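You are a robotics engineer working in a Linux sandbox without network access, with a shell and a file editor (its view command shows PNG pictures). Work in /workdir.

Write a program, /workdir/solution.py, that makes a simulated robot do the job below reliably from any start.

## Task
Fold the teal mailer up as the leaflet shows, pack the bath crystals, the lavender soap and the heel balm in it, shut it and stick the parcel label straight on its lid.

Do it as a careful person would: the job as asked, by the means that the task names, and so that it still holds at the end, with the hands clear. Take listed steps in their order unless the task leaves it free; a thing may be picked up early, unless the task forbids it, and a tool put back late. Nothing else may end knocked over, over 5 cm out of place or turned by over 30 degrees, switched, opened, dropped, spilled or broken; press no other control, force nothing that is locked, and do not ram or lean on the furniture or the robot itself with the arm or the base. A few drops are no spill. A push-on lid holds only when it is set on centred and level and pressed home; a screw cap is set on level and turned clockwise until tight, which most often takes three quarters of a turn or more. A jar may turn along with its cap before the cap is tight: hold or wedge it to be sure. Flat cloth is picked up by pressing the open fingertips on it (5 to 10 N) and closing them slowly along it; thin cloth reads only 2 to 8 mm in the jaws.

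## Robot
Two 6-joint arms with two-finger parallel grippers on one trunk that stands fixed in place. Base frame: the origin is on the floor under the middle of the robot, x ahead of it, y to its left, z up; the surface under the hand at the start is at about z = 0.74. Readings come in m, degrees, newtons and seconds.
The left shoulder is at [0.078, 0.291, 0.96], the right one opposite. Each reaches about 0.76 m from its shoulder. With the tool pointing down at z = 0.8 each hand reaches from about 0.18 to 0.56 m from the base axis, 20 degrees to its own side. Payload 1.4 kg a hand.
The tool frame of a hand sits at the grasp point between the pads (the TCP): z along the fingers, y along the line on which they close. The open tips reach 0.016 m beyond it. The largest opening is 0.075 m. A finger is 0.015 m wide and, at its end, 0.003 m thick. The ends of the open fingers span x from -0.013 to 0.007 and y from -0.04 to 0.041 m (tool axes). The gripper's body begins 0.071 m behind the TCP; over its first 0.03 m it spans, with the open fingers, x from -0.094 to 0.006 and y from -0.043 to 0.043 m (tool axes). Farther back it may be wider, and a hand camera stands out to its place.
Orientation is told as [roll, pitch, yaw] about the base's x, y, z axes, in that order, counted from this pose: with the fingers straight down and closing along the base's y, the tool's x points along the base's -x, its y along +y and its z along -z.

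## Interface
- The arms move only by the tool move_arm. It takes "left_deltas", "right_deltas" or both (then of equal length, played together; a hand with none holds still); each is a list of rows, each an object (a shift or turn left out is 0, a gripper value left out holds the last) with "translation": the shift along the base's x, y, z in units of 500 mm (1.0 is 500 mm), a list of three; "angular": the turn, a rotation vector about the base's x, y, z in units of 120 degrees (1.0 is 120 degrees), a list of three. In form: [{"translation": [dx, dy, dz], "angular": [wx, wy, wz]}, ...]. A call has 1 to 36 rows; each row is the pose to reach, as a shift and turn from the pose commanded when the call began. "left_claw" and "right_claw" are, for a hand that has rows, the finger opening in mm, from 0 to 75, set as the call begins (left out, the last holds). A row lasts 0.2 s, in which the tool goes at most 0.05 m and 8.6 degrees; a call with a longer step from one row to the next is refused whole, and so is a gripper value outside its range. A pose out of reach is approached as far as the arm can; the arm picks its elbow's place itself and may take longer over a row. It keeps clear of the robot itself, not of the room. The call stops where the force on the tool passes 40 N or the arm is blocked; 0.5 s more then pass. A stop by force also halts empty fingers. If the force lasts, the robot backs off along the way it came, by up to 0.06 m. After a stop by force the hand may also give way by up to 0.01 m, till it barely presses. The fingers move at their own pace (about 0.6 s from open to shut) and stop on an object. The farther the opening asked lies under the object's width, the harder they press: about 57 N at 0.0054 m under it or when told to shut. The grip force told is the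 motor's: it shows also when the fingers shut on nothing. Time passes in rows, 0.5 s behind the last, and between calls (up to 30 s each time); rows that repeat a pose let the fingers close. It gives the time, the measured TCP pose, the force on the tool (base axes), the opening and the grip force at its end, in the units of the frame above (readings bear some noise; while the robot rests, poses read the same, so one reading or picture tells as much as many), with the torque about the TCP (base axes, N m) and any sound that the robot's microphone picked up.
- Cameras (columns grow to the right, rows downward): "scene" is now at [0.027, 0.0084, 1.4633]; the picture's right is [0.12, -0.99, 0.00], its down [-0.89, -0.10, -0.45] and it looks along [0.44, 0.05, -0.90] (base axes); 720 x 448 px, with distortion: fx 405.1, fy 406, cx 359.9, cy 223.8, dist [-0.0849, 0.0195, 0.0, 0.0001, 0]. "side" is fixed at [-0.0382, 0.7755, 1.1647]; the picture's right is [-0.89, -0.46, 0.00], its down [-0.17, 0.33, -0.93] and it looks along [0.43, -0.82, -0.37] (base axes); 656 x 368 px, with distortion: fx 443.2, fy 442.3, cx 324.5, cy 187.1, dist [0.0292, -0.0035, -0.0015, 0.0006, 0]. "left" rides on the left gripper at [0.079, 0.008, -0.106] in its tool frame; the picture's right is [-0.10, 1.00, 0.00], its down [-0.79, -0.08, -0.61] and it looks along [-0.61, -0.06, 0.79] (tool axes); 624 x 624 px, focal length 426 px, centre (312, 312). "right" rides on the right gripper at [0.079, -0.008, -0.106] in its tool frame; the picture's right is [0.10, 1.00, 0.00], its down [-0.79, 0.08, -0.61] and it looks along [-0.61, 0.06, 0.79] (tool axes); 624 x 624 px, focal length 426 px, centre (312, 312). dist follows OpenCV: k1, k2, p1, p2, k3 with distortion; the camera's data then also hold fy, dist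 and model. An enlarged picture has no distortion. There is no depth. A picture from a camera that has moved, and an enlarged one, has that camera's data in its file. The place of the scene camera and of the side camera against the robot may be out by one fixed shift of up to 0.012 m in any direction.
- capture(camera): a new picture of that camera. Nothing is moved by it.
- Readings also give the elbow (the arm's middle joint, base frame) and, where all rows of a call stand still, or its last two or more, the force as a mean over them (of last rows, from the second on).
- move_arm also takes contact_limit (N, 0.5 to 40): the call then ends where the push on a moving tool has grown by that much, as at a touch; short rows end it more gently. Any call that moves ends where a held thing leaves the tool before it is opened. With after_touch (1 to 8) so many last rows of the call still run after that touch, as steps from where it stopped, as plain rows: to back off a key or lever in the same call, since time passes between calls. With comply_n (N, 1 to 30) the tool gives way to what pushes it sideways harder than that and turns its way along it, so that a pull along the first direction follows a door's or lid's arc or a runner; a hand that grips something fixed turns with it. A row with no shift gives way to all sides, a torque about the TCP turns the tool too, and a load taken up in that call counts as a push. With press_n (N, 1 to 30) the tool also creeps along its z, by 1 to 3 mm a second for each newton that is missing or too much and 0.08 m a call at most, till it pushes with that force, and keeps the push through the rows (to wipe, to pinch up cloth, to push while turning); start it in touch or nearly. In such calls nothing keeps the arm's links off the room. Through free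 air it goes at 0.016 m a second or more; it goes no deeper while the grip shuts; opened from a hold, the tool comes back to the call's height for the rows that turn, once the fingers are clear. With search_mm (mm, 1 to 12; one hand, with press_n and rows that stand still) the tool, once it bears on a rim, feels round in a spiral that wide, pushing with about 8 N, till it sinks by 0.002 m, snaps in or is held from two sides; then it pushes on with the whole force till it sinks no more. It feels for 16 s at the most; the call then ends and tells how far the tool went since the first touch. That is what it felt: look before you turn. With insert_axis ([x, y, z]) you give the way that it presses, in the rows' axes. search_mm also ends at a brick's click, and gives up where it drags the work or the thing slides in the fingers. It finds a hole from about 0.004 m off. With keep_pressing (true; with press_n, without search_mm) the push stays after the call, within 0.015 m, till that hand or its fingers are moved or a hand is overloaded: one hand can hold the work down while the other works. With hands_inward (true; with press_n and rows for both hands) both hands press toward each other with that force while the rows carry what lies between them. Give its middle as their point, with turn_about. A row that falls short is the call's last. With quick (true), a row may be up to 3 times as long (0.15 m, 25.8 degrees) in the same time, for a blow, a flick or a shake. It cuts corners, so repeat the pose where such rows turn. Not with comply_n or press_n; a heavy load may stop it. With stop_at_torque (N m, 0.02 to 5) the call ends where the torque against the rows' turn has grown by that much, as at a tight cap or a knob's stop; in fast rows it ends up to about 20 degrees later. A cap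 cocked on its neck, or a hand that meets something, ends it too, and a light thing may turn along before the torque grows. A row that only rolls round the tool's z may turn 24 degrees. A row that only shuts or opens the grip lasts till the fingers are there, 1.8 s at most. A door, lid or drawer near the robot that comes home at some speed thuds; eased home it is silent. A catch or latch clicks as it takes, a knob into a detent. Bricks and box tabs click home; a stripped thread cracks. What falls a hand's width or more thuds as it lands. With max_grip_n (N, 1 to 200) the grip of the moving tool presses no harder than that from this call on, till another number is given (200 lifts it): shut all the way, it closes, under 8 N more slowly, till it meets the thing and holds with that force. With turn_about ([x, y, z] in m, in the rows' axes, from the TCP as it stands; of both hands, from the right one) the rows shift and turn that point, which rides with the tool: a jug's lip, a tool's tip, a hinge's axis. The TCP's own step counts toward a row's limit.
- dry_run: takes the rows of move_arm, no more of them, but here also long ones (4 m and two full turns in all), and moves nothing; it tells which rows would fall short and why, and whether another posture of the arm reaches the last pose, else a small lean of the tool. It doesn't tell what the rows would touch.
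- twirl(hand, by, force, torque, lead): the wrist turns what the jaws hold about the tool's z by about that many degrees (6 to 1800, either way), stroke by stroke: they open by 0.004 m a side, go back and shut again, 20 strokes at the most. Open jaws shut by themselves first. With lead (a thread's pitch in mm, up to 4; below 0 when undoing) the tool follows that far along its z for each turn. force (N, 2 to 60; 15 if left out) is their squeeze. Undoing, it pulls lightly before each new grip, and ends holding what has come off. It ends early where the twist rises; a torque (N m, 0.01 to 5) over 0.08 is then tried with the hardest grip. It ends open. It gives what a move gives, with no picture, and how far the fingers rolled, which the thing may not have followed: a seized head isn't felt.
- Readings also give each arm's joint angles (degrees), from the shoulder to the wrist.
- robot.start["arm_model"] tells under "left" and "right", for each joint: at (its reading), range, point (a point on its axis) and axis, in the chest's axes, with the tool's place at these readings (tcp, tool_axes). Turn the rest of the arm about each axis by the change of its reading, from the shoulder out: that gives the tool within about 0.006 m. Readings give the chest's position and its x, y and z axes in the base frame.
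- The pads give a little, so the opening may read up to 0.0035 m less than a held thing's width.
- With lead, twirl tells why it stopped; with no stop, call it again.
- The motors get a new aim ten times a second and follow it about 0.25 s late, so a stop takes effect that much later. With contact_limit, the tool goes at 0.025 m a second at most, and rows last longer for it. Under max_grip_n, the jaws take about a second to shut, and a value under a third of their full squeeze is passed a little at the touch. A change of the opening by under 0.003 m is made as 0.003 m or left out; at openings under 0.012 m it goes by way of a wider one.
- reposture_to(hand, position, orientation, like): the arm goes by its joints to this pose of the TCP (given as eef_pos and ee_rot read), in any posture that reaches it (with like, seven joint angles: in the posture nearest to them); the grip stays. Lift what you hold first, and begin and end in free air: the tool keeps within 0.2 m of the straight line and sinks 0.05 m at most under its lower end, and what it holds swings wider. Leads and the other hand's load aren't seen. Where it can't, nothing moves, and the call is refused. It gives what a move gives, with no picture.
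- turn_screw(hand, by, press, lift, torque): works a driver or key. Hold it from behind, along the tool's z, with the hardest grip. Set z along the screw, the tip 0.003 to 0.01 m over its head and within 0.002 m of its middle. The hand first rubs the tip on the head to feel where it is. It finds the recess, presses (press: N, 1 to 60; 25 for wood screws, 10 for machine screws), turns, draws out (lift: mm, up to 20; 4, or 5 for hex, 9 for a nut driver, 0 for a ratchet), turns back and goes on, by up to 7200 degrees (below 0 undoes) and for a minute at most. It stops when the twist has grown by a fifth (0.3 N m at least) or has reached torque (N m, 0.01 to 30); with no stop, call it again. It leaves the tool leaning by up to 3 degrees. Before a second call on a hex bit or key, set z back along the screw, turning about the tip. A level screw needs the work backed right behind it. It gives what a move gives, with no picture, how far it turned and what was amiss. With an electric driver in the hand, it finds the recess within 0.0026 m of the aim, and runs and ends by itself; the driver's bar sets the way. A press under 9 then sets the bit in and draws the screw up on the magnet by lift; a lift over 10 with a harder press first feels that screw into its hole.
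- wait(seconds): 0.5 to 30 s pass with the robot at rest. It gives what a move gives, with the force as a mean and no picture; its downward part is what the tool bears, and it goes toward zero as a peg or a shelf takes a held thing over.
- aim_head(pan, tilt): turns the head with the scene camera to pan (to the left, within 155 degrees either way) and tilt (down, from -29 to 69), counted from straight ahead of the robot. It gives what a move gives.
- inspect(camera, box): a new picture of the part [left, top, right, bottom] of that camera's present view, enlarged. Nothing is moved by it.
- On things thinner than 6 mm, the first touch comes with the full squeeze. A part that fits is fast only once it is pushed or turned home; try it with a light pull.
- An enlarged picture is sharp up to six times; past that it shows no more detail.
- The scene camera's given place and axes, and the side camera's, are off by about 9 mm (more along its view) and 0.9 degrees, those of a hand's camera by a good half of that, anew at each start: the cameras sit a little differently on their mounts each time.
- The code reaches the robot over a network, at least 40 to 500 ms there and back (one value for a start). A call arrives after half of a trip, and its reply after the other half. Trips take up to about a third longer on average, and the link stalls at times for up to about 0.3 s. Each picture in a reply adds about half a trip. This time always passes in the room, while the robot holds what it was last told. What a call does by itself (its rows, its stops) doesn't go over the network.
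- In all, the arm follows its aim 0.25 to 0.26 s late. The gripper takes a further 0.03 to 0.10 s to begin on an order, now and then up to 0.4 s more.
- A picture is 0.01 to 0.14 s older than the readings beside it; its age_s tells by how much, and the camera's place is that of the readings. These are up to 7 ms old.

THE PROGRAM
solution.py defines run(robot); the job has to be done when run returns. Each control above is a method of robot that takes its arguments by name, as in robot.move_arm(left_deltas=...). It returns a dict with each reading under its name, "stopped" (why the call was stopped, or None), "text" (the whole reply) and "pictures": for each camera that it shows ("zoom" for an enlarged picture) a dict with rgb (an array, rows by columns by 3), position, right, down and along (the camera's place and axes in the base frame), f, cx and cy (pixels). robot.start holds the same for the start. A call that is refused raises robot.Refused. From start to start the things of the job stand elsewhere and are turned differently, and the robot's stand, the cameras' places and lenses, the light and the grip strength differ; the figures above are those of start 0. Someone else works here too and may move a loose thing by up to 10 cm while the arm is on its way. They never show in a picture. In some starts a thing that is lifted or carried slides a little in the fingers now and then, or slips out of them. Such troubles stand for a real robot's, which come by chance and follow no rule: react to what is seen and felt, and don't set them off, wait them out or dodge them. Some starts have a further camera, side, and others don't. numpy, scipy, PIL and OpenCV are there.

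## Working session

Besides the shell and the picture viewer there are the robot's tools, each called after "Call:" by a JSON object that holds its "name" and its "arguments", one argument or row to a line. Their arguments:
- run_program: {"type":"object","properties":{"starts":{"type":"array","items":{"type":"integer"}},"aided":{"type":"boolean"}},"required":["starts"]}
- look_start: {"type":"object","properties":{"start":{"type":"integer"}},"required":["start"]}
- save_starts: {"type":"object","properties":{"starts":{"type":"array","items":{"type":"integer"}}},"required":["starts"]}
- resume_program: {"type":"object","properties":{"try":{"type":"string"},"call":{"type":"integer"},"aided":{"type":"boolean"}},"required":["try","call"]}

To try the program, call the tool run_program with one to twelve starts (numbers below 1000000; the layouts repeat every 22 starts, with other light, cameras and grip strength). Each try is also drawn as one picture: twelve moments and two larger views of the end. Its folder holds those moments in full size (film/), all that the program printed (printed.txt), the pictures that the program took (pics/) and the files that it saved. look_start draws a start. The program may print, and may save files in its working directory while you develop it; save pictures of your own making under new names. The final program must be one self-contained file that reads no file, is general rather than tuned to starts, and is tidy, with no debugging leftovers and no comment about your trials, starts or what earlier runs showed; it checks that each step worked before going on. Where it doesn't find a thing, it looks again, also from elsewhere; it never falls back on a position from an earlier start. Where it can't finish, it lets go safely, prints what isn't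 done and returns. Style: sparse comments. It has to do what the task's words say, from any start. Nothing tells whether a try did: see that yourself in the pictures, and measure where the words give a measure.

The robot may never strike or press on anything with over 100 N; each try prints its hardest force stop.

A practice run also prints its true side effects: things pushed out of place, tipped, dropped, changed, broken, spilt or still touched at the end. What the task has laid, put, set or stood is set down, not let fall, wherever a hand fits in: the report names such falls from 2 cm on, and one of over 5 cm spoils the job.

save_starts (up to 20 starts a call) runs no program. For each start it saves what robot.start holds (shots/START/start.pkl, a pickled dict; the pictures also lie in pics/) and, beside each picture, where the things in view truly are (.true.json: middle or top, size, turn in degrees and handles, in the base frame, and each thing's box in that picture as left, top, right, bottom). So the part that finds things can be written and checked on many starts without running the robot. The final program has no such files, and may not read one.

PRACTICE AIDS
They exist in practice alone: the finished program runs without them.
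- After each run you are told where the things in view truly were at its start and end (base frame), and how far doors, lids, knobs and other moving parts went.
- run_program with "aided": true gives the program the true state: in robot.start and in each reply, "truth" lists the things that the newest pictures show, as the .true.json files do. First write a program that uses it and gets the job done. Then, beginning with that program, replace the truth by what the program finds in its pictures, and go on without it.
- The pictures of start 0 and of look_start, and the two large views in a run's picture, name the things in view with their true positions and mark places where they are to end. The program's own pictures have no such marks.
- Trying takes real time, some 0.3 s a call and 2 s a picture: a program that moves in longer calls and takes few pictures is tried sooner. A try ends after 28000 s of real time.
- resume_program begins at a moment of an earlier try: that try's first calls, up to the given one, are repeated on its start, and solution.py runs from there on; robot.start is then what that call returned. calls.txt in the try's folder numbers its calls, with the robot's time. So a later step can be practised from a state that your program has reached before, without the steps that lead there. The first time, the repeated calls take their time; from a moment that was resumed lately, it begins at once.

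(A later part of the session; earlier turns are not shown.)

```bash
cd /workdir && cat src/10_base.py src/20_blank.py src/30_vision.py
```

```text
"""Fold a card mailer, pack three cartons in it, shut it and stick the parcel label on its lid."""
import re

import cv2
import numpy as np
from numpy import cos, degrees, radians, sin
from numpy.linalg import norm
from scipy import ndimage, optimize
from scipy.spatial.transform import Rotation

TABLE = 0.74
CARD = 0.0028
UP = np.array([0, 0, 1.0])
SIDES = {1: 'L', -1: 'R'}


class Trouble(Exception):
    """A step did not go as it should."""


class OutOfReach(Trouble):
    pass


def vec(*values):
    return np.array(values, float)


def unit(v):
    return np.asarray(v, float) / norm(v)


def turn(w):
    """Rotation matrix of a rotation vector."""
    a = np.sqrt(w[0] ** 2 + w[1] ** 2 + w[2] ** 2) + 1e-12
    K = np.array([[0, -w[2], w[1]], [w[2], 0, -w[0]], [-w[1], w[0], 0]]) / a
    return np.eye(3) + sin(a) * K + (1 - cos(a)) * K @ K


def rotvec(R):
    return Rotation.from_matrix(R).as_rotvec()


def angle_about(axis, a, b):
    return np.arctan2(axis @ np.cross(a, b), a @ b - (a @ axis) * (b @ axis))


def yawed(angle):
    return turn(UP * radians(angle))


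def wrapped(angle, period=360):
    return (angle + period / 2) % period - period / 2


def tool_axes(along, camera_side):
    z = unit(along)
    x = unit(camera_side - z * np.dot(camera_side, z))
    return np.c_[x, np.cross(z, x), z]


def grip_axes(yaw=0, forward=0, left=0):
    """Fingers down and turned by yaw, then the tips swung forward and to the left (degrees)."""
    return turn(radians([left, -forward, 0])) @ yawed(yaw) @ np.diag([-1.0, 1, -1])


def mirrored(half):
    return half + [(u, -v) for u, v in half[::-1]]


def blank_panels():
    """Parent, point on the crease, crease axis and outline of each panel; u runs forward, v left."""
    ear = [(61, 95), (62, 145), (65, 149), (104, 149), (118, 123), (120, 95)]
    wing = [(124, 87.3), (127, 100), (133, 111), (143, 122), (157, 132), (171, 140.3), (210, 140.3), (228, 87.3)]
    panels = {
        'base': (None, (0, 0), (0, 0), mirrored([(-59, 98), (59, 98)])),
        'front': ('base', (-59, 0), (0, 1), mirrored([(-111, 0), (-114, 8), (-122, 11), (-122, 95), (-59, 95)])),
        'back': ('base', (59, 0), (0, -1), mirrored([(59, 95), (122, 95)])),
        'lid': ('back', (122, 0), (0, -1), mirrored([(122, 87.3), (235.5, 87.3)])),
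        'tuck': ('lid', (235.5, 0), (0, -1), mirrored([(235.5, 82), (272, 82), (281, 79.5), (288.5, 72), (291.5, 62)])),
    }
    paired = {
        'front ear': ('front', 95, [(-u, v) for u, v in ear]),
        'back ear': ('back', 95, ear),
        'outer': ('base', 98, [(-60.3, 98), (-60.3, 161.3), (60.3, 161.3), (60.3, 98)]),
        'top': ('outer', 161.3, [(-56, 161.3), (-56, 168), (56, 168), (56, 161.3)]),
        'inner': ('top', 168, [(-56, 168), (-53, 228.5), (53, 228.5), (56, 168)]),
        'wing': ('lid', 87.3, wing),
    }
    for side, tag in SIDES.items():
        for name, (parent, crease, shape) in paired.items():
            parent = parent if parent in panels else parent + tag
            panels[name + tag] = (parent, (0, side * crease), (side, 0), [(u, side * v) for u, v in shape])
    for name, (parent, at, axis, shape) in panels.items():
        shape = np.array(shape) / 1000
        if cv2.contourArea(shape.astype(np.float32), True) < 0:
            shape = shape[::-1]
        panels[name] = (parent, vec(*at, 0) / 1000, vec(*axis, 0), shape)
    return panels


def rim_samples(shape, gap=0.004):
    points, normals = [], []
    for a, b in zip(shape, np.roll(shape, -1, 0)):
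        count = int(norm(b - a) / gap)
        for k in range(count):
            points.append([*(a + (b - a) * (k + .5) / count), 0])
            normals.append(unit([(b - a)[1], (a - b)[0], 0]))
    return np.array(points), np.array(normals)


PANELS = blank_panels()
RIMS = {name: rim_samples(panel[3]) for name, panel in PANELS.items()}


def placed(state):
    """Turn and shift of each panel, for a state of x, y, yaw and crease angles."""
    frames = {'base': (yawed(state['yaw']), vec(state['x'], state['y'], TABLE + state.get('z', 0) + CARD / 2))}
    for name, (parent, at, axis, _) in PANELS.items():
        if parent:
            R, t = frames[parent]
            fold = turn(axis * radians(state.get(name, 0)))
            frames[name] = (R @ fold, t + R @ (at - fold @ at))
    return frames


def in_polygon(shape, points):
    a, b = shape[:, None], np.roll(shape, -1, 0)[:, None]
    spans = (a[..., 1] > points[:, 1]) != (b[..., 1] > points[:, 1])
    at = a[..., 0] + (points[:, 1] - a[..., 1]) * (b[..., 0] - a[..., 0]) / (b[..., 1] - a[..., 1] + 1e-12)
    return (spans & (points[:, 0] < at)).sum(0) % 2 == 1


def ray_hits(frames, eye, points, skip=None):
    """Least fraction of the way from the eye to each point at which a panel is met."""
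    best = np.full(len(points), np.inf)
    for name, (R, t) in frames.items():
        if name != skip:
            e, d = (eye - t) @ R, (points - eye) @ R
            k = (np.sign(e[2]) * CARD / 2 - e[2]) / (d[:, 2] + 1e-12)
            hit = (k > 0) & in_polygon(PANELS[name][3], e[:2] + k[:, None] * d[:, :2])
            best = np.where(hit, np.minimum(best, k), best)
    return best


def project(pic, points):
    d = np.asarray(points, float) - pic['position']
    depth = np.maximum(d @ pic['along'], 1e-3)
    x, y = d @ pic['right'] / depth, d @ pic['down'] / depth
    if 'dist' in pic:
        k1, k2, p1, p2, k3 = pic['dist']
        r = x * x + y * y
        gain = 1 + k1 * r + k2 * r ** 2 + k3 * r ** 3
        x, y = x * gain + 2 * p1 * x * y + p2 * (r + 2 * x * x), y * gain + p1 * (r + 2 * y * y) + 2 * p2 * x * y
    return np.stack([pic['f'] * x + pic['cx'], pic.get('fy', pic['f']) * y + pic['cy']], -1)


def camera_pose(pic):
    return np.array(pic['position']), np.c_[pic['right'], pic['down'], pic['along']]


def with_pose(pic, p, R):
    return dict(pic, position=p, right=R[:, 0], down=R[:, 1], along=R[:, 2])


def moved_camera(pic, change):
    p, R = camera_pose(pic)
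    return with_pose(pic, p + change[:3], turn(change[3:]) @ R)


def prepared(pic):
    """The picture with its teal strength and teal mask."""
    rgb = cv2.GaussianBlur(pic['rgb'].astype(np.float32), (0, 0), .7)
    r, g, b = rgb[..., 0], rgb[..., 1], rgb[..., 2]
    mask = (g > 1.45 * r + 6) & (b > 1.25 * r + 4) & (g > .75 * b) & (b > .65 * g)
    return dict(pic, teal=np.minimum(g, 1.15 * b) - r, mask=mask.astype(np.float32))


def sample(image, uv):
    return ndimage.map_coordinates(image, [uv[..., 1] - .5, uv[..., 0] - .5], order=1, mode='nearest')


def plan_view(pic, image, centre, cells, size, height=TABLE):
    """A square map of a level plane: rows run along x, columns along y."""
    steps = (np.arange(cells) - (cells - 1) / 2) * size
    x, y = np.meshgrid(centre[0] + steps, centre[1] + steps, indexing='ij')
    uv = project(pic, np.stack([x, y, np.full_like(x, height)], -1)).astype(np.float32) - .5
    return cv2.remap(image, uv[..., 0], uv[..., 1], cv2.INTER_LINEAR)


def match_flat(pic, yaws, centre=(.45, 0), size=.004, cells=301):
    """Rough place of the flat blank in a picture, and the teal area that speaks for it."""
    votes = plan_view(pic, 2 * pic['mask'] - 1, centre, cells, size)
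    best, half = (0, None), 80
    for yaw in yaws:
        stencil = np.zeros((2 * half + 1, 2 * half + 1), np.uint8)
        for *_, shape in PANELS.values():
            corners = shape @ yawed(yaw)[:2, :2].T / size + half
            cv2.fillPoly(stencil, [np.round(corners[:, ::-1] * 8).astype(np.int32)], 1, shift=3)
        weights = 2.0 * stencil - cv2.dilate(stencil, np.ones((13, 13), np.uint8))
        score = cv2.filter2D(votes, -1, weights.astype(np.float32), borderType=cv2.BORDER_CONSTANT)
        cell = np.array(np.unravel_index(score.argmax(), score.shape))
        if score.max() * size ** 2 > best[0]:
            x, y = centre + (cell - (cells - 1) / 2) * size
            best = (score.max() * size ** 2, {'x': x, 'y': y, 'yaw': yaw})
    return best


def outline(state, pic):
    """The mailer's outline in a picture: panel, points on it, pixels and outward normals."""
    frames, eye = placed(state), pic['position']
    corner = np.array(pic['rgb'].shape[1::-1]) - 4
    for name, (R, t) in frames.items():
        local, normals = RIMS[name]
        local = local + UP * np.sign((eye - t) @ R[:, 2]) * CARD / 2
        points, normals = local @ R.T + t, normals @ R.T
        tangents = np.cross(R[:, 2], normals)
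        outward = np.cross(tangents, points - eye)
        outward /= norm(outward, axis=1)[:, None]
        facing = (outward * normals).sum(1)
        outward *= np.sign(facing)[:, None]
        uv = project(pic, points)
        ok = ((points - eye) @ pic['along'] > .03) & (uv > 4).all(1) & (uv < corner).all(1) & (abs(facing) > .12)
        ok &= ray_hits(frames, eye, points, name) > .995
        for gap in (.0015, .005):
            ok &= np.isinf(ray_hits(frames, eye, points + outward * gap))
        if ok.any():
            n = (project(pic, points + tangents * .001) - uv)[:, ::-1] * (1, -1)
            sign = np.sign(((project(pic, points + outward * .001) - uv) * n).sum(1))
            yield name, local[ok], uv[ok], (n * (sign / (norm(n, axis=1) + 1e-9))[:, None])[ok]


def find_edges(pic, uv, normals, reach):
    """The nearest fall from teal to something else along each normal."""
    steps = np.arange(-reach - 4, reach + 4.01, .5)
    line = uv[:, None] + steps[:, None] * normals[:, None]
    teal, mask = sample(pic['teal'], line), sample(pic['mask'], line)
    fall = teal[:, 6:-10] - teal[:, 10:-6]
    good = (mask[:, 2:-14] > .5) & (mask[:, 16:] < .5) & (fall > 6) & (fall > .25 * teal[:, 2:-14])
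    good[:, 1:-1] &= (fall[:, 1:-1] >= fall[:, :-2]) & (fall[:, 1:-1] > fall[:, 2:])
    good[:, [0, -1]] = False
    at, row = steps[8:-8], np.arange(len(uv))
    k = np.where(good, abs(at), 1e9).argmin(1).clip(1, len(at) - 2)
    a, b, c = fall[row, k - 1], fall[row, k], fall[row, k + 1]
    offset = at[k] + .25 * (a - c) / np.minimum(a - 2 * b + c, -1e-6)
    return uv + offset[:, None] * normals, good.any(1)


def fit_outline(views, start, sigma, reaches=(24, 16, 10, 6, 4, 3)):
    """Lay the outlines of views(x) = [(state, pic), ...] on teal edges: x, covariance, share that fits."""
    start, sigma = np.array(start, float), np.array(sigma, float)
    x = start.copy()
    for reach in reaches:
        seen, total = [], 0
        for state, pic in views(x):
            seen.append([])
            for name, local, uv, normals in outline(state, pic):
                found, ok = find_edges(pic, uv, normals, reach)
                seen[-1].append((name, local[ok], found[ok], normals[ok]))
                total += len(uv)

        def misses(x):
            parts = [np.zeros(0)]
            for (state, pic), edges in zip(views(x), seen):
                frames = placed(state)
                for name, local, found, normals in edges:
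                    R, t = frames[name]
                    parts.append(((project(pic, local @ R.T + t) - found) * normals).sum(1))
            return np.concatenate(parts)

        miss = misses(x)
        J = np.array([(misses(x + d * sigma * 1e-3) - miss) * 1e3 for d in np.eye(len(x))]).T
        step = np.zeros(len(x))
        for _ in range(6):
            weight = .25 / (1 + ((miss + J @ step) / max(.7, reach / 4)) ** 2) ** 2
            H = (J.T * weight) @ J + np.eye(len(x))
            step = -np.linalg.solve(H, (J.T * weight) @ miss + (x - start) / sigma)
        x = x + step * sigma
    return x, np.linalg.inv(H) * np.outer(sigma, sigma), (abs(miss + J @ step) < 1.5).sum() / max(total, 60)


def eye_over_blank(pic, state, reaches):
    """The camera's pose in the flat blank's frame, the weights of its errors, and the share that fits."""
    change, cov, share = fit_outline(lambda x: [(state, moved_camera(pic, x))], np.zeros(6), [.03] * 3 + [.08] * 3, reaches)
    p, R = camera_pose(moved_camera(pic, change))
    frame = yawed(state['yaw'])
    both = np.kron(np.eye(2), frame)
    cov = both.T @ cov @ both + np.diag([.0012 ** 2] * 3 + [.003 ** 2] * 3)
    return frame.T @ (p - vec(state['x'], state['y'], TABLE)), frame.T @ R, np.linalg.cholesky(np.linalg.inv(cov)).T, share
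```

```bash
cd /workdir && cat src/35_things.py src/40_arm.py
```

```text
CARTONS = {'heel balm': (vec(.070, .040, .016), 49), 'bath crystals': (vec(.085, .052, .016), 28),
           'lavender soap': (vec(.075, .048, .017), 261)}
LABEL = vec(.100, .076, 0)
FEEDER = vec(.118, .120, .075)
CORNERS = vec(*[(u, v, z) for u in (-.5, .5) for v in (-.5, .5) for z in (0, 1)])


class Block:
    """An upright box: the middle of its underside, its turn and its size."""

    def __init__(self, foot, yaw, size):
        self.foot, self.yaw, self.size = np.array(foot, float), yaw, size

    def at(self, *point):
        return self.foot + yawed(self.yaw) @ vec(*point)

    def corners(self):
        return self.foot + CORNERS * self.size @ yawed(self.yaw).T

    def gaps(self, points):
        """How far each point is from the block."""
        local = (points - self.foot) @ yawed(self.yaw) - UP * self.size / 2
        return norm(np.maximum(abs(local) - self.size / 2, 0), axis=-1)


def balanced(pic):
    """Hue, saturation and brightness, with the pale surroundings as neutral and of brightness 1."""
    rgb = cv2.GaussianBlur(pic['rgb'].astype(np.float32), (0, 0), .6)
    top = rgb.max(2)
    pale = (top - rgb.min(2) < .3 * top) & (top > .55 * np.percentile(top, 90))
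    return cv2.cvtColor(rgb / (np.median(rgb[pale], 0) if pale.any() else np.float32(200)), cv2.COLOR_RGB2HSV).transpose(2, 0, 1)


def on_level(pic, uv, height):
    """Where the rays of these pixels meet a level plane."""
    want = (uv - (pic['cx'], pic['cy'])) / pic['f']
    ray, (eye, axes) = want, camera_pose(pic)
    for _ in range(6):
        rays = np.c_[ray, np.ones(len(ray))] @ axes.T
        ray = ray + (uv - project(pic, eye + rays)) / pic['f']
    return eye + rays * ((height - eye[2]) / np.minimum(rays[:, 2], -1e-3))[:, None]


def find_carton(pic, name, floor=TABLE, slack=.002):
    """The carton whose outline best fits a patch of its colour, or None."""
    size, colour = CARTONS[name]
    hue, saturation, brightness = balanced(pic)
    mask = (abs(wrapped(hue - colour)) < (10 if colour < 90 else 25)) & (saturation > .15) & (brightness > .12)
    mask = cv2.morphologyEx(mask.astype(np.uint8), cv2.MORPH_CLOSE, np.ones((3, 3), np.uint8))
    angles = radians(np.arange(0, 360, 10))
    normals, best = np.array([cos(angles), sin(angles)]), (slack, None)
    for contour in cv2.findContours(mask, cv2.RETR_EXTERNAL, cv2.CHAIN_APPROX_NONE)[0]:
        hull = cv2.convexHull(contour)[:, 0]
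        top = on_level(pic, hull + .5, floor + size[2] / 2)
        centre, (a, b), yaw = cv2.minAreaRect(top[:, :2].astype(np.float32))
        inside = cv2.fillConvexPoly(np.zeros_like(mask), hull, 1) > 0
        if not .6 < a * b / (size[0] * size[1]) < 2.4 or not .15 < mask[inside].mean() < .85:
            continue
        reach, scale = ((hull + .5) @ normals).max(0), norm(top[0] - pic['position']) / pic['f']

        def misses(x):
            seen = (project(pic, Block((x[0], x[1], floor), x[2], size).corners()) @ normals).max(0)
            return np.r_[(seen - reach) * scale + x[3], x[3]]

        for start in (yaw, yaw + 90):
            fit = optimize.least_squares(misses, [*centre, start, 0], x_scale=[.01, .01, 10, .01])
            if np.sqrt(np.mean(fit.fun ** 2)) < best[0]:
                best = (np.sqrt(np.mean(fit.fun ** 2)), Block((*fit.x[:2], floor), fit.x[2], size))
    return best[1]


def spot_label(pic, centre=(.5, 0), size=.004, cells=301):
    """Rough place of a white sheet that has the dark feeder round its far end, or None."""
    height, half, best = TABLE + FEEDER[2], 25, (.62, None)
    brightness = plan_view(pic, balanced(pic)[2], centre, cells, size, height)
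    light, dark = (brightness > .5).astype(np.float32), ((brightness < .42) & (brightness > 0)).astype(np.float32)
    grid = np.mgrid[-half:half + 1, -half:half + 1].transpose(1, 2, 0) * size
    for yaw in range(-75, 76, 5):
        u, v = (grid @ yawed(yaw)[:2, :2]).transpose(2, 0, 1)
        beyond = np.maximum(abs(u) - LABEL[0] / 2, abs(v) - LABEL[1] / 2)
        sheet, rim = beyond < -.002, (beyond > .003) & (beyond < .018) & (u > -.012)
        score = cv2.filter2D(light, -1, sheet / sheet.sum()) * cv2.filter2D(dark, -1, rim / rim.sum())
        if score.max() > best[0]:
            cell = np.array(np.unravel_index(score.argmax(), score.shape))
            best = (score.max(), Block((*(centre + (cell - (cells - 1) / 2) * size), height), yaw, LABEL))
    return best[1]


def fit_label(pic, label):
    """Lay the label's outline on the falls from white to a darker ground; None if too few are found."""
    grey = cv2.GaussianBlur(pic['rgb'][..., 0].astype(np.float32), (0, 0), .8)
    rim, normals = rim_samples(CORNERS[[0, 4, 6, 2], :2] * LABEL[:2], .003)
    for reach in (.008, .005, .003, .003):
        steps = np.arange(-reach - .002, reach + .002, .0002)
        line = sample(grey, project(pic, label.foot + (rim[:, None] + steps[:, None] * normals[:, None]) @ yawed(label.yaw).T))
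        outside = np.maximum.accumulate(line[:, ::-1], 1)[:, ::-1]
        fall = outside[:, :-16] - outside[:, 16:]
        ok, out = fall.max(1) > .3 * np.percentile(line, 90), steps[8:-8][fall.argmax(1)]
        if ok.mean() < .45:
            return None
        J = np.c_[normals[:, :2], np.cross(rim, normals)[:, 2], np.ones(len(rim))][ok]
        x = optimize.least_squares(lambda x: np.r_[J @ x - out[ok], x[3]], np.zeros(4), loss='cauchy', f_scale=reach / 5).x
        label = Block(label.at(x[0], x[1], 0), label.yaw + degrees(x[2]), LABEL)
    return label if (abs(J @ x - out[ok]) < .0015).sum() > .4 * len(rim) else None
TIP = 0.016
JOINTS = [0, 1, 3, 4, 5, 6]
FRICTION_LAG = radians([.2, .7, .5, .35, .36, .4])
STIFFNESS = vec(70, 70, 70, 11, 12, 9)
NO_LOAD = np.zeros(3)


class Link:
    """The robot and its newest readings."""

    def __init__(self, robot):
        self.robot, self.last, self.arms, self.clicks = robot, robot.start, [], 0

    def call(self, name, **args):
        reply = getattr(self.robot, name)(**args)
        if 'left_joint angles' in reply:
            self.last = reply
            self.clicks += ''.join(re.findall('heard:.*', reply['text'])).count('click')
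        return reply

    def play(self, plans, carrying=False, **options):
        """Run plans of (joints, load) together; tells why they were stopped, if they were."""
        arms, slips, length = list(plans), 0, max(map(len, plans.values()))
        todo = [np.array(aims) for aims in zip(*(arm.aims(arm.stretched(plan, length)) for arm, plan in plans.items()))]
        while todo:
            steps, before = [], np.array([arm.aim for arm in arms])
            for aims in todo:
                count = int(max(arm.stride(a, b) for arm, a, b in zip(arms, before, aims))) + 1
                steps += [before + (aims - before) * k / count for k in range(1, count + 1)]
                before = aims
            rows = {arm.name + '_deltas': arm.rows([aims[k] for aims in steps[:36]]) for k, arm in enumerate(arms)}
            reply = self.call('move_arm', **rows, **options)
            stop, todo = reply['stopped'], steps[36:]
            for other in self.arms:
                if stop and other not in arms and other.load.any() and other.force() @ other.load > -.5 * other.load @ other.load:
                    other.aim = other.read()
                    other.stay()
            if stop and 'left the tool' in stop and not carrying and slips < 3:
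                todo, slips = steps[min(int(re.search(r'row (\d+)|$', stop)[1] or 36), len(steps)) - 1:], slips + 1
                for arm in arms:
                    arm.aim = arm.read()
            elif stop or 'out of reach' in reply['text']:
                for arm in arms:
                    arm.resync()
                return stop or 'out of reach'
        return None

    def push(self, paths, step=.008, opening=None, **options):
        """A move that is meant to meet something."""
        if opening is not None:
            options.update({arm.name + '_claw': float(np.clip(opening * 1000, 0, 75)) for arm in paths})
        return self.play({arm: arm.plan(path, step) for arm, path in paths.items()}, **options)

    def follow(self, courses, most=12, gain=.7):
        """Work along (point, axes, load, frame[, opening]) stops; the load that was missing turns on with the frame."""
        extra = {arm: np.zeros(3) for arm in courses}
        for stops in zip(*courses.values()):
            paths = {arm: [(p, R, load + frame @ extra[arm])] for arm, (p, R, load, frame, *_) in zip(courses, stops)}
            stop = self.push(paths, opening=(*stops[0], None)[4])
            if stop:
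                raise Trouble(f'the arm was stopped: {stop}')
            for arm, (p, _, _, frame, *_) in zip(courses, stops):
                J = arm.chain(arm.goal)[2][:3]
                extra[arm] += gain * frame.T @ np.linalg.solve(J / STIFFNESS @ J.T + 1e-3 * np.eye(3), p - arm.pose()[0])
                extra[arm] *= min(1, most / (norm(extra[arm]) + 1e-9))


class Arm:
    """One arm. Poses are those of the true fingertips; the readings differ by joint offsets."""

    def __init__(self, link, name):
        self.link, self.name, self.side = link, name, 1 if name == 'left' else -1
        model, chest = link.last['arm_model'][name], np.array(link.last['chest position'])
        self.home = radians(model['at'])[JOINTS]
        self.range = radians(model['range'])[JOINTS]
        self.points = np.array(model['point'])[JOINTS] + chest
        self.axes = np.array([unit(model['axis'][k]) for k in JOINTS])
        self.tool = Rotation.from_matrix(np.array(model['tool_axes']).T).as_matrix()
        self.tip = np.array(model['tcp']) + chest + self.tool[:, 2] * TIP
        self.offset, self.mount = np.zeros(6), np.zeros(6)
        self.resync()
        link.arms.append(self)

    def resync(self):
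        self.goal, self.aim, self.drag, self.load = self.read(), self.read(), np.zeros(6), NO_LOAD

    def read(self):
        return radians(self.link.last[self.name + '_joint angles'])[JOINTS]

    def force(self):
        return np.array(self.link.last[self.name + '_ft_force'])

    def width(self):
        return self.link.last[self.name + '_gripper_width']

    def chain(self, q):
        R, t, points, axes = np.eye(3), np.zeros(3), [], []
        for point, axis, angle in zip(self.points, self.axes, q - self.home):
            points.append(R @ point + t)
            axes.append(R @ axis)
            step = turn(axis * angle)
            R, t = R @ step, t + R @ (point - step @ point)
        tip = R @ self.tip + t
        return tip, R @ self.tool, np.vstack([np.cross(axes, tip - points).T, np.transpose(axes)])

    def pose(self, q=None):
        return self.chain((self.read() if q is None else q) + self.offset)[:2]

    def solve(self, p, R):
        """The readings at which the fingertips have this pose."""
        P, A, n = self.points, self.axes, self.axes[1]
        home = P[5] + A[5] * ((P[4] - P[5]) @ A[5])
        wrist = p + R @ self.tool.T @ (home - self.tip) - P[0]
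        swing = angle_about(A[0], home - P[0], wrist)
        back = turn(-A[0] * swing)
        hand = back @ R @ self.tool.T
        pitch = angle_about(n, np.cross(n, A[5]), np.cross(n, hand @ A[5]))
        hand = turn(-n * pitch) @ hand
        yaw = angle_about(A[4], A[5], hand @ A[5])
        roll = angle_about(A[5], A[4], turn(-A[4] * yaw) @ hand @ A[4])
        upper, fore, both = (v - n * (v @ n) for v in (
            P[2] - P[1], P[3] - P[2], back @ wrist + P[0] - turn(n * pitch) @ (home - P[3]) - P[1]))
        bend = (both @ both - upper @ upper - fore @ fore) / (2 * norm(upper) * norm(fore))
        elbow = np.arccos(np.clip(bend, -1, 1)) - angle_about(n, upper, fore)
        shoulder = angle_about(n, upper + turn(n * elbow) @ fore, both)
        q = wrapped(self.home + (swing, shoulder, elbow, pitch - shoulder - elbow, yaw, roll) - self.offset, 2 * np.pi)
        if abs(bend) > .999 or self.spare(q) < 3:
            raise OutOfReach(f'the {self.name} hand cannot reach {np.round(p, 3)}')
        return q

    def spare(self, q):
        return degrees(np.minimum(q - self.range[:, 0], self.range[:, 1] - q).min())

    def reaches(self, *poses, spare=6):
        try:
            return all(self.spare(self.solve(p, R)) > spare for p, R, *_ in poses)
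        except OutOfReach:
            return False

    def plan(self, path, step):
        """Joints and loads along straight lines through (point, axes) or (point, axes, force to push with)."""
        (p0, R0), load0, plan = self.pose(self.goal), self.load, []
        for p, R, load in ((*stop, NO_LOAD)[:3] for stop in path):
            w = rotvec(R @ R0.T)
            count = int(max(norm(p - p0) / step, degrees(norm(w)) / min(5.5, step * 600), norm(load - load0) / 1.5)) + 1
            for k in np.arange(1, count + 1) / count:
                plan.append((self.solve(p0 + (p - p0) * k, turn(w * k) @ R0), load0 + (load - load0) * k))
            p0, R0, load0 = p, R, load
        return plan

    def stretched(self, plan, length):
        table = np.array([np.r_[q, load] for q, load in [(self.goal, self.load), *plan]])
        at = np.linspace(0, len(plan), length + 1)[1:]
        table = np.array([np.interp(at, range(len(table)), column) for column in table.T]).T
        return [(row[:6], row[6:]) for row in table]

    def aims(self, plan):
        """Commands that lead the soft joints by their friction and by what they yield under the load."""
        aims = []
        for q, load in plan:
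            self.drag = np.clip(self.drag + (q - self.goal) / radians(.1), -1, 1)
            self.goal, self.load = q, load
            aim = q + self.drag * FRICTION_LAG + load @ self.chain(q)[2][:3] / STIFFNESS
            aims.append(np.clip(aim, self.range[:, 0] + .01, self.range[:, 1] - .01))
        return aims

    def stride(self, a, b):
        """The way between two commands, in longest rows."""
        (p0, R0, _), (p1, R1, _) = self.chain(a), self.chain(b)
        return max(norm(p1 - p0) / .044, degrees(norm(rotvec(R1 @ R0.T))) / 8)

    def rows(self, aims):
        p0, R0, _ = self.chain(self.aim)
        rows = []
        for self.aim in aims:
            p, R, _ = self.chain(self.aim)
            shift = p - p0 - (R[:, 2] - R0[:, 2]) * TIP
            rows.append({'translation': list(shift / .5), 'angular': list(degrees(rotvec(R @ R0.T)) / 120)})
        return rows

    def play(self, plan, opening=None, **options):
        if opening is not None:
            options[self.name + '_claw'] = float(np.clip(opening * 1000, 0, 75))
        return self.link.play({self: plan}, **options)

    def stay(self, rows=1, **options):
        return self.play([(self.goal, self.load)] * rows, **options)

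    def settle(self, before, tolerance):
        """In free air: learn from the readings where the command lies, and make good the rest."""
        goal = self.goal
        for attempt in range(4):
            if norm(self.force()) > 7:
                break
            now = self.read()
            moved = (now - before) * self.drag > radians(.15)
            self.aim = np.where(moved, self.aim + .4 * (now + self.drag * FRICTION_LAG - self.aim), self.aim)
            self.aim = np.clip(self.aim, now - 1.6 * FRICTION_LAG, now + 1.6 * FRICTION_LAG)
            (p, R), (want, axes) = self.pose(), self.pose(goal)
            if attempt == 3 or norm(p - want) + .03 * norm(rotvec(R @ axes.T)) < tolerance:
                break
            before, self.goal = now, now
            self.play([(goal, NO_LOAD)])

    def free(self, plan, opening=None, tolerance=.004):
        before = self.read()
        stop = self.play(plan, opening)
        if stop:
            raise Trouble(f'the {self.name} arm was stopped: {stop}')
        self.settle(before, tolerance)

    def line(self, *path, step=.025, opening=None, tolerance=.004):
        self.free(self.plan(path, step), opening, tolerance)

    def push(self, *path, **options):
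        return self.link.push({self: path}, **options)

    def follow(self, stops, most=12):
        self.link.follow({self: stops}, most)

    def touch(self, p, R, limit=3):
        return self.push((p, R), step=.004, contact_limit=limit) is not None

    def swing(self, p, R, opening=None, tolerance=.02):
        """Go to a pose by the joints, keeping the fingertips as high as at the lower end."""
        start, end = self.goal, self.solve(p, R)
        floor = min(self.pose(start)[0][2], p[2]) - .005
        poses = [self.pose(start + (end - start) * k) for k in np.linspace(0, 1, 41)]
        size = max(max(norm(b[0] - a[0]) / .033, degrees(norm(rotvec(b[1] @ a[1].T))) / 6) for a, b in zip(poses, poses[1:]))
        plan = []
        for k in np.linspace(0, 1, int(40 * size) + 2)[1:]:
            q = start + (end - start) * k
            at, axes = self.pose(q)
            plan.append((q if at[2] >= floor else self.solve(vec(at[0], at[1], floor), axes), NO_LOAD))
        self.free(plan, opening, tolerance)

    def shoot(self):
        """A picture with the camera's given pose in the tool's frame, and the readings."""
        pic, q = prepared(self.link.call('capture', camera=self.name)['pictures'][self.name]), self.read()
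        (p, R, _), (eye, axes) = self.chain(q), camera_pose(pic)
        return with_pose(pic, R.T @ (eye - p), R.T @ axes), q

    def eye(self, pic, q, offset, mount):
        (p, R, _), (eye, axes) = self.chain(q + offset), camera_pose(pic)
        return p + R @ (eye + mount[:3]), R @ turn(mount[3:]) @ axes

    def look(self):
        pic, q = self.shoot()
        return with_pose(pic, *self.eye(pic, q, self.offset, self.mount))
```

```bash
cd /workdir && cat src/50_cell.py src/60_fold.py src/70_shut.py
```

```text
SURVEY = [(-.07, .06, .18, 0, 0, 0), (-.03, .10, .12, -70, 0, 0), (-.07, .02, .12, 45, 0, 0), (-.06, .06, .11, 0, 25, 0),
          (.0, .08, .11, 0, -15, 0), (-.04, .0, .11, -20, 0, -35), (.06, .12, .11, -120, 0, 0), (-.02, .12, .11, -70, 30, 0)]


class Cell:
    """Both arms, the head camera and what is known of the mailer."""

    def __init__(self, robot):
        self.link = Link(robot)
        self.arms = {1: Arm(self.link, 'left'), -1: Arm(self.link, 'right')}
        self.head_error = np.zeros(6)
        self.state = None

    def overview(self):
        pic = prepared(self.link.call('capture', camera='scene')['pictures']['scene'])
        return moved_camera(pic, self.head_error)

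    def park(self, arm):
        arm.swing(vec(.27, .42 * arm.side, .95), grip_axes(), opening=.075)

    def at(self, u, v, z=0):
        """A point of the mailer's frame; z counts from the table."""
        return vec(self.state['x'], self.state['y'], TABLE) + yawed(self.state['yaw']) @ vec(u, v, z)

    def axes(self, yaw=0, forward=0, left=0):
        return yawed(self.state['yaw']) @ grip_axes(yaw, forward, left)

    def find_blank(self):
        for arm in self.arms.values():
            self.park(arm)
        for pan, tilt in ((0, 60), (10, 55), (-10, 65)):
            self.link.call('aim_head', pan=pan, tilt=tilt)
            self.link.call('wait', seconds=.5)
            pic = self.overview()
            area, self.state = match_flat(pic, range(-180, 180, 4))
            if area > .05:
                return pic
        raise Trouble('the flat mailer was not found')

    def calibrate(self):
        """The flat blank is the target that shows the arms' joint offsets and the cameras' errors."""
        pic = self.find_blank()
        shots = [(None, pic, None, eye_over_blank(pic, self.state, (10, 6, 4, 3, 3)))]
        for side, arm in self.arms.items():
            count = 0
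            for x, y, z, yaw, forward, left in SURVEY:
                try:
                    arm.swing(vec(min(self.state['x'], .42) + x, self.state['y'] + y * side, TABLE + z),
                              grip_axes(yaw * side, forward, left * side))
                except OutOfReach:
                    continue
                self.link.call('wait', seconds=.5)
                raw, q = arm.shoot()
                pic, guess = with_pose(raw, *arm.eye(raw, q, arm.offset, arm.mount)), self.state
                if count == 0:
                    guess = match_flat(pic, guess['yaw'] + np.arange(-16, 17, 2))[1] or guess
                found = eye_over_blank(pic, guess, (40, 28, 20, 14, 10, 6, 4, 3))
                self.note('survey', arm.name, found[3])
                if found[3] > .35:
                    shots.append((arm, raw, q, found))
                    count += 1
                    self.adjust(shots, 2)
            self.park(arm)
            if count < 4:
                raise Trouble(f'the {arm.name} camera did not see enough of the mailer')
        self.shots = shots
        self.adjust(shots, 8)

    def adjust(self, shots, rounds):
        sigma = np.r_[1, 1, 60, ([.04] * 6 + [.004] * 3 + [.008] * 3) * 2, [.012] * 3 + [.015] * 3]
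        slots = {self.arms[1]: 3, self.arms[-1]: 15}

        def misses(z):
            x = z * sigma
            origin, frame, parts = vec(x[0], x[1], TABLE), yawed(x[2]), [z[3:]]
            for arm, pic, q, (p, R, weight, _) in shots:
                if arm:
                    eye, axes = arm.eye(pic, q, *x[slots[arm]:slots[arm] + 12].reshape(2, 6))
                else:
                    eye, axes = camera_pose(moved_camera(pic, x[27:]))
                parts.append(weight @ np.r_[frame.T @ (eye - origin) - p, rotvec(frame.T @ axes @ R.T)])
            return np.concatenate(parts)

        start = [self.state[key] for key in ('x', 'y', 'yaw')] + [v for arm in slots for v in (*arm.offset, *arm.mount)]
        x = optimize.least_squares(misses, np.r_[start, self.head_error] / sigma, max_nfev=rounds + 1).x * sigma
        self.note('adjust', np.sqrt(np.mean(misses(x / sigma) ** 2)))
        self.state, self.head_error = dict(zip(('x', 'y', 'yaw'), x)), x[27:]
        for arm, k in slots.items():
            arm.offset, arm.mount = x[k:k + 12].reshape(2, 6)

    def note(self, *words):
        pass




def crease_moment(angle, length):
    return length * (.22 + .013 * angle)


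class Folder(Cell):
    def way(self, u, v, z=0):
        return yawed(self.state['yaw']) @ vec(u, v, z)

    def rise(self, arm, height=.13, opening=None):
        p, R = arm.pose(arm.goal)
        if arm.load.any():
            arm.push((p, R))
        if p[2] < TABLE + height:
            arm.line((self.above(arm, p, R, height), R), opening=opening, tolerance=.02)

    def hover(self, arm, p, R, opening=None, height=.13):
        """Come down on a pose from above, or as steeply as the arm's reach allows."""
        self.rise(arm, height)
        arm.swing(self.above(arm, p, R, height), R, opening)
        arm.line((p, R))

    def above(self, arm, p, R, height):
        top, inward = vec(p[0], p[1], max(p[2], TABLE + height)), unit((arm.points[0] - p) * (1, 1, 0))
        return next((top + inward * k for k in (0, .015, .03, .05) if arm.reaches((top + inward * k, R))), top)

    def land(self, arm, p, R, opening):
        self.hover(arm, p + UP * .015, R, opening)
        if not arm.touch(p - UP * .012, R):
            raise Trouble('the card was not felt under the fingers')

    def hold(self, arm, p, R, opening=.075, force=14):
        """Pin the card to the table until this hand is moved again."""
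        self.land(arm, p, R, opening)
        arm.push((*arm.pose(), -UP * force * .8))
        arm.stay(4, press_n=force, keep_pressing=True, insert_axis=[0, 0, -1])

    def slide(self, x, y, yaw):
        """Drag the flat blank to a place, with the fingertips of each hand on a side wall."""
        for side, arm in self.arms.items():
            self.land(arm, self.at(-.03, .135 * side, CARD), self.axes(0, 12), .05)
        origin, spin = self.at(0, 0), yaw - self.state['yaw']
        shift = vec(x, y, TABLE) - origin
        count = int((norm(shift) + .14 * abs(radians(spin))) / .005) + 1
        plans = {}
        for arm in self.arms.values():
            p, R = arm.pose()
            path = [(origin + shift * k + yawed(spin * k) @ (p - origin), yawed(spin * k) @ R) for k in np.linspace(0, 1, count + 1)]
            q, plan = arm.goal, [(arm.goal, -UP * f) for f in (1.5, 3, 4.5, 6)]
            for k, ((p0, _), (p1, R1)) in enumerate(zip(path, path[1:])):
                q = arm.solve(p1, R1)
                plan.append((q, -UP * 6 + unit(p1 - p0) * min(k + 1, 2)))
            plans[arm] = plan + [(q, plan[-1][1] * f) for f in (1, 1, .6, .3, 0)]
        self.link.play(plans)
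        self.state.update(x=x, y=y, yaw=yaw)
        for arm in self.arms.values():
            self.rise(arm)

    def track(self, pics, loose=(), sigma=(.01, .01, 3), reaches=(16, 10, 6, 4, 3)):
        """Update the mailer's place, and the angles of the loose creases, from pictures."""
        keys = ['x', 'y', 'yaw', *loose]
        start = [self.state.get(key, 0) for key in keys]
        x, cov, share = fit_outline(lambda x: [({**self.state, **dict(zip(keys, x))}, pic) for pic in pics],
                                    start, [*sigma] + [15] * len(loose), reaches)
        self.state.update(zip(keys, x))
        self.note('track', self.state, share)
        return share

    def pry(self, arm, hinge, out, radius, camera_side, lean=np.zeros(3), top=30, strokes=2):
        """Raise a lying panel a little: one fingertip pins its neighbour, the other grips its edge and tilts up."""
        pivot = hinge - out * (.075 - radius) / 2 + UP * CARD

        def hand(tilt, opening=.075, force=0, lift=0, shift=0):
            R = tool_axes(out * sin(radians(tilt)) - UP * cos(radians(tilt)) + lean, camera_side)
            return pivot + UP * lift + out * shift + R[:, 1] * np.sign(R[:, 1] @ out) * opening / 2, R, -UP * force

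        self.hover(arm, *hand(-2, lift=.012)[:2], .075)
        slip = (.075 - radius) / 2
        for _ in range(strokes + 3):
            arm.push(hand(-2), hand(-1, force=20))
            arm.push(*[hand(tilt, radius + .004, 20) for tilt in (-1, -1, -1, -1, 0, 1, 2, 3, 4, 12)], hand(top, radius, 20, shift=slip),
                     step=.004, opening=radius - .02, max_grip_n=17)
            strokes -= arm.width() > radius - .012
            arm.push(hand(top, .075, 12, shift=slip), hand(top - 5, shift=slip), hand(-2, lift=.03), opening=.075, step=.012)
            if strokes == 0:
                break

    def pin(self, side, u, v=.075, force=25):
        """Hold the blank with both fingertips of one hand, which leans away from the other."""
        self.hold(self.arms[side], self.at(u, v * side, CARD + .003), self.axes(-90 * side, 0, -30 * side), force=force)

    def turn_over(self, arm, hinge, out, radius, length, camera_side, lean, start=16, end=168, tilt=27, dwell=2):
        """Get the outer finger under a raised panel and lay the panel over on its neighbour."""
        opening, r = .04, radius - .011
        along = -out * sin(radians(tilt)) - UP * cos(radians(tilt))
        R = tool_axes(along + lean, camera_side)
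        outer = R[:, 1] * np.sign(R[:, 1] @ out) * opening / 2
        axis = np.cross(out, UP)

        def finger(r, angle, past=0, share=0, inward=0):
            frame = turn(axis * radians(angle))
            force = share * crease_moment(angle, length) / r
            return hinge + frame @ out * r + along * past - outer, R, frame @ (UP - out * inward) * force, frame

        self.hover(arm, *finger(radius + .014, 7)[:2], opening)
        past = min(.011, (radius * sin(radians(start)) - .007) / cos(radians(tilt)))
        arm.push(finger(radius + .003, start, past)[:3], step=.006)
        angles = np.linspace(start, end, int((end - start) / 11) + 2)
        arm.follow([finger(radius - .001, a, past, 1, .4) if a < 90 - tilt else finger(r, a, 0, 1) for a in angles])
        self.link.call('wait', seconds=dwell)
        arm.push(*[finger(r, a, 0, share)[:3] for a, share in zip(np.linspace(end, .5 * end, 5), (1, .7, .4, .1, 0))],
                 finger(radius + .025, .5 * end - 25)[:3], step=.012)

    def twist(self, arm, name, point, peak, dwell=20):
        """Pinch a standing ear from above at a point of the flat blank, and turn it about its crease."""
        def hand(angle, lift=0):
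            R, t = placed({**self.state, name: angle})[name]
            along, outward = R @ vec(-np.sign(point[0]), 0, 0), R @ vec(0, np.sign(point[1]), 0)
            return R @ vec(*point, 0) + t - along * lift, tool_axes(along, -outward)

        now = self.state.get(name, 0)
        start = max(now, 30)
        self.hover(arm, hand(now, .04)[0], hand(start)[1], .036)
        arm.line((hand(now)[0], hand(start)[1]), tolerance=.003)
        arm.push(hand(start), step=.004, opening=0, max_grip_n=30)
        arm.follow([(*hand(a), NO_LOAD, yawed(0)) for a in np.linspace(start, peak, int(abs(peak - start) / 25) + 2)[1:]], 5)
        self.link.call('wait', seconds=dwell)
        rest = peak - 55
        arm.push(*[hand(a) for a in np.linspace(peak, rest, 5)], step=.012)
        arm.stay(2, opening=.03)
        arm.line(hand(rest, .06), tolerance=.02)
        self.state[name] = rest

    def clear(self, *arms):
        for arm in arms or self.arms.values():
            self.rise(arm)
            p, R = arm.pose(arm.goal)
            if self.state.get('back', 0) > 30 and (p - self.at(0, 0)) @ self.way(0, arm.side) < .19:
                arm.line((self.aside(arm, p), R), tolerance=.03)
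            self.park(arm)

    def aside(self, arm, p):
        u = min((p - self.at(0, 0)) @ self.way(1, 0), -.02)
        return self.at(u, .2 * arm.side, p[2] - TABLE)

    def back_ear(self, side):
        arm, name = self.arms[side], 'back ear' + SIDES[side]
        self.pry(arm, self.at(.085, .095 * side), self.way(0, side), .054, self.way(-1, 0), self.way(.3, 0))
        self.clear(arm)
        self.pin(-side, .02, .13)
        self.track([self.overview()], [name])
        self.turn_over(arm, self.at(.085, .095 * side), self.way(0, side), .054, .059, self.way(-1, 0), self.way(.25, 0),
                       start=self.state[name], end=152, tilt=33, dwell=20)
        self.state[name] = 90
        self.clear()
        self.track([self.overview()], [name])

    def spot(self, name, u, v, z=0, **angles):
        """Where a point of the flat blank lies now."""
        R, t = placed({**self.state, **angles})[name]
        return R @ vec(u, v, z) + t

    def swing_back(self, side, start, end):
        """Pinch a folded back ear and turn the back wall up by it."""
        arm, name = self.arms[side], 'back ear' + SIDES[side]

        def hand(angle, down=0):
            return self.spot(name, .093, .134 * side, **{'back': angle, name: 90}), self.axes(0, angle - end + 43), -UP * down

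        p, R, _ = hand(start)
        self.hover(arm, p + UP * .04, R, .03, .13)
        arm.line((p, R), tolerance=.003)
        arm.stay(opening=0, max_grip_n=60)
        yield
        arm.push(*[hand(angle, np.interp(angle, (0, 25, 45), (0, 2, 6))) for angle in np.linspace(start, end, 5)], step=.005)
        yield hand
        arm.push(hand(end), opening=.03)
        p, R, _ = hand(end)
        arm.line((p - R[:, 2] * .05, R), tolerance=.02)
        yield

    def raise_back(self, side):
        """The hands take turns; the one of this side ends holding the wall upright and the mailer down."""
        before = None
        for who, start, end in ((side, 0, 27), (-side, 27, 55), (side, 55, 87)):
            stage = self.swing_back(who, start, end)
            next(stage)
            if before:
                next(before)
                self.clear(self.arms[-who])
            hand, before = next(stage), stage
        self.arms[side].push(hand(87, 11))
        self.state['back'] = 87

    def roll(self, side):
        """The inner finger curls the side wall up and over, the outer one props it, the palm presses the tabs home."""
        arm = self.arms[side]

        def hand(v, z, tilt, opening, inward=0, down=0, lean=.8):
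            """The inner fingertip at v and z (mm)."""
            across = self.way(0, side * cos(radians(tilt)), -sin(radians(tilt)))
            R = tool_axes(self.way(lean, -side * sin(radians(tilt)), -cos(radians(tilt))), self.way(-1, 0))
            tip = self.at(.012, side * v / 1000, z / 1000)
            return tip + across * opening / 2000, R, self.way(0, -side * inward, -down), yawed(0), opening / 1000

        def straddle(angle, tilt, down, lean=.8):
            """The inner fingertip on the inner wall, which hangs at this angle below level."""
            v, z = 90 - 45 * cos(radians(angle)), 66 - 45 * sin(radians(angle))
            return hand(v, z, tilt, (99.5 - v) / cos(radians(tilt)), 2.5, down, lean)

        self.hover(arm, *hand(243, 8, 45, 0)[:2], 0)
        arm.push(hand(220, 7, 45, 0)[:2], step=.005)
        arm.follow([hand(214, 22, 45, 0, 1, -1), hand(207, 44, 45, 0, 1, -1.5), hand(193, 69, 45, 20, 1, -1.5),
                    hand(174, 88, 45, 40, 1.5, -1), hand(153, 100, 45, 58, 1.5, -.5), hand(130, 104, 45, 72, 1.5),
                    hand(108, 101, 45, 72, 2), hand(88, 93, 45, 72, 2, .5), hand(70, 85, 45, 66, 2, 1),
                    hand(54, 78, 35, 57, 2.5, 1.5), straddle(0, 22, 2), straddle(20, 15, 2.5),
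                    straddle(40, 10, 2.5), straddle(58, 5, 2, .9), straddle(74, 0, 1.5, 1)], 3)
        clicks = self.link.clicks
        for grip in (9, 6, 4):
            arm.push(hand(90, 18, 0, 9, lean=1)[:3], opening=0, max_grip_n=35)
            arm.push(hand(90, 14, 0, 9, 0, 8, 1)[:3])
            arm.push(hand(90, 12, 0, 9, 0, 10, 1)[:3], max_grip_n=grip)
            arm.stay(3)
            if self.link.clicks > clicks:
                break
        arm.push(hand(86, 7, 0, 16, 0, 11, 1)[:3], opening=.016, max_grip_n=200)
        arm.stay(2)
        self.let_go(arm, .03, UP * .07)

    def clamp(self, side, u=-.005, force=10):
        """Pinch a finished side wall and bear down on it."""
        arm, p, R = self.arms[side], self.at(u, .0947 * side, .04), self.axes(0, 33)
        self.hover(arm, p + UP * .04, R, .035)
        arm.line((p, R), tolerance=.003)
        arm.stay(opening=0, max_grip_n=40)
        arm.push((p, R, -UP * force))

    def let_go(self, arm, opening, away):
        p, R = arm.pose(arm.goal)
        arm.push((p, R))
        arm.stay(2, opening=opening)
        arm.line((p + away, R), tolerance=.02)


class Shutter(Folder):
    def grasp(self, name, u, v, lean, **angles):
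        """Fingertips at a point of a flap, pointing toward the box and leaning in from the side by this angle."""
        R, t = placed({**self.state, **angles})[name]
        outward, lean = vec(0, np.sign(v), 0), radians(lean)
        return R @ vec(u, v, 0) + t, tool_axes(R @ (vec(-cos(lean), 0, 0) - outward * sin(lean)), R @ outward)

    def pinch(self, arm, p, R, opening=.04, depth=.05, grip=60):
        self.hover(arm, p - R[:, 2] * depth, R, opening, p[2] - TABLE + .04)
        arm.line((p, R), tolerance=.003)
        if grip:
            arm.stay(opening=0, max_grip_n=grip)

    def fold_tuck(self, side, peak=128, dwell=25):
        """Pinch the tuck and turn it over while the lid leans back."""
        arm, tuck, lid = self.arms[side], self.state.get('tuck', 0), self.state.get('lid', 0)

        def hand(angle, lid, share=0):
            frame = placed({**self.state, 'lid': lid})['lid'][0]
            force = share * (crease_moment(angle, .164) + crease_moment(abs(lid), .175)) / .1135
            return *self.grasp('tuck', .27, .055 * side, 30, tuck=angle, lid=lid), -frame[:, 2] * force, frame

        self.pinch(arm, *hand(tuck, lid)[:2])
        arm.follow([hand(tuck + (peak - tuck) * k, lid + (78 - peak - lid) * k, 1) for k in np.linspace(0, 1, 7)[1:]], 4)
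        self.link.call('wait', seconds=dwell)
        rest = peak - 56
        arm.push(hand(rest, 78 - peak, .3)[:3], hand(rest, -20)[:3], hand(rest, 78 - rest)[:3], hand(rest, -12)[:3], step=.012)
        self.let_go(arm, .04, -arm.pose()[1][:, 2] * .05)
        self.state.update(tuck=rest, lid=-15)

    def hold_lid(self, side):
        arm = self.arms[side]
        p, R = self.grasp('tuck', .268, .052 * side, 40)
        self.pinch(arm, p, R)
        arm.push((p, R, -UP * 5))

    def fold_wing(self, side, peak=150, dwell=22):
        """One fingertip takes the wing round while the other hand holds the lid."""
        arm, holder, name = self.arms[side], self.arms[-side], 'wing' + SIDES[side]
        held, now = holder.pose(holder.goal), self.state.get(name, 0)

        def finger(angle, share=1, gap=0):
            frame = placed({**self.state, name: angle})[name][0]
            R = self.grasp(name, .196, .128 * side, 52, lid=0, **{name: np.interp(angle, (0, 90, 150), (5, 60, 80))})[1]
            bulk = abs(frame[:, 2] @ R) @ (.007, .002, 0)
            tip = self.spot(name, .196, .128 * side, -CARD / 2 - bulk - gap, **{name: angle})
            return tip, R, frame[:, 2] * share * crease_moment(angle, .104) / .041, frame

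        def brace(stop):
            return *held, -UP * 5 - .8 * stop[2], np.eye(3)

        self.pinch(arm, *finger(now, gap=.012)[:2], 0, grip=0)
        stops = [finger(angle) for angle in np.linspace(now, peak, int((peak - now) / 14) + 2)[1:]]
        self.link.follow({arm: stops, holder: [brace(stop) for stop in stops]}, 4)
        self.link.call('wait', seconds=dwell)
        stops = [finger(peak - 60 * k, 1 - k) for k in (.25, .5, .75, 1)] + [finger(peak - 70, 0, .01)]
        self.link.push({arm: [stop[:3] for stop in stops], holder: [brace(stop)[:3] for stop in stops]}, .012)
        p, R = arm.pose(arm.goal)
        arm.line((p - R[:, 2] * .05, R), tolerance=.02)
        self.state[name] = peak - 60

    def shut(self, side):
        """One fingertip on the tuck and one on the lid bring the lid down and steer the tuck in."""
        arm, rest, start, v = self.arms[side], self.state['tuck'], self.state['lid'], .008 * side

        def hand(front, tilt, opening, down):
            across = self.way(cos(radians(tilt)), 0, sin(radians(tilt)))
            R = tool_axes(np.cross(self.way(0, 1), across) - self.way(0, .3 * side), self.way(0, side))
            return front + across * opening / 2 - R[:, 0] * .005, R, -UP * down, yawed(0), opening - .001

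        def straddle(lid):
            return hand(self.spot('tuck', .2655, v, -CARD / 2, lid=lid, tuck=rest + 6), 0, .045, 1.5)

        def wedge(lid, tuck, tilt, depth=.051, down=2):
            front, (R, t) = self.spot('tuck', .2355 + depth, v, -CARD / 2, lid=lid, tuck=tuck), placed({**self.state, 'lid': lid})['lid']
            across = self.way(cos(radians(tilt)), 0, sin(radians(tilt)))
            return hand(front, tilt, min(((t - front) @ R[:, 2] - CARD / 2) / (across @ R[:, 2]), .076), down)

        def press(lid, down, tilt=10):
            rear = self.spot('lid', .183, v, -CARD / 2, lid=lid)
            return hand(rear - self.way(cos(radians(tilt)), 0, sin(radians(tilt))) * .076, tilt, .076, down)

        p, R, *_ = straddle(start)
        self.hover(arm, p + UP * .016 + self.way(.003, 0), R, .044, .2)
        arm.follow([straddle(lid) for lid in np.linspace(start + 2, 44, max(int((42 - start) / 6), 1) + 1)] +
                   [wedge(45, rest + 6, -2, .042), wedge(47, rest + 11, -2, .049), wedge(49, 88, 0), wedge(51, 96, 3),
                    wedge(52, 104, 6), wedge(53, 111, 9), wedge(55, 118, 10, .048)] +
                   [wedge(lid, 118, lid - 46, .047, 3) for lid in (58, 61, 64, 67)] +
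                   [press(lid, force) for lid, force in ((68, 3), (74, 4), (80, 5), (86, 6), (91, 8), (92, 12))], 2)
        arm.stay(3)
        self.rise(arm, .14)
        self.state.update(lid=91, tuck=89)

    def tilt_lid(self, side, end=46, dwell=20):
        """The rear finger of an open hand leans the lid forward, while the other hand holds the box."""
        arm, start = self.arms[side], self.state['lid']

        def hand(lid, share=1, gap=0):
            frame = placed({**self.state, 'lid': lid})['lid'][0]
            R = tool_axes(self.way(.25, -.35 * side, -1), self.way(0, side))
            tip = self.spot('lid', .218, .008 * side, -CARD / 2 - gap, lid=lid)
            push = frame[:, 2] * share * crease_moment(max(lid, 0), .175) / .096
            return tip - R[:, 1] * np.sign(R[:, 1] @ self.way(1, 0)) * .0375, R, push, frame

        self.hover(arm, *hand(start, gap=.012)[:2], .075, .22)
        arm.follow([hand(lid) for lid in np.linspace(start, end, 7)[1:]], 3)
        self.link.call('wait', seconds=dwell)
        arm.push(*[hand(end - 24 * k, 1 - k)[:3] for k in (.5, 1)], hand(end - 28, 0, .008)[:3])
        self.rise(arm, .21)
        self.state['lid'] = end - 24
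```

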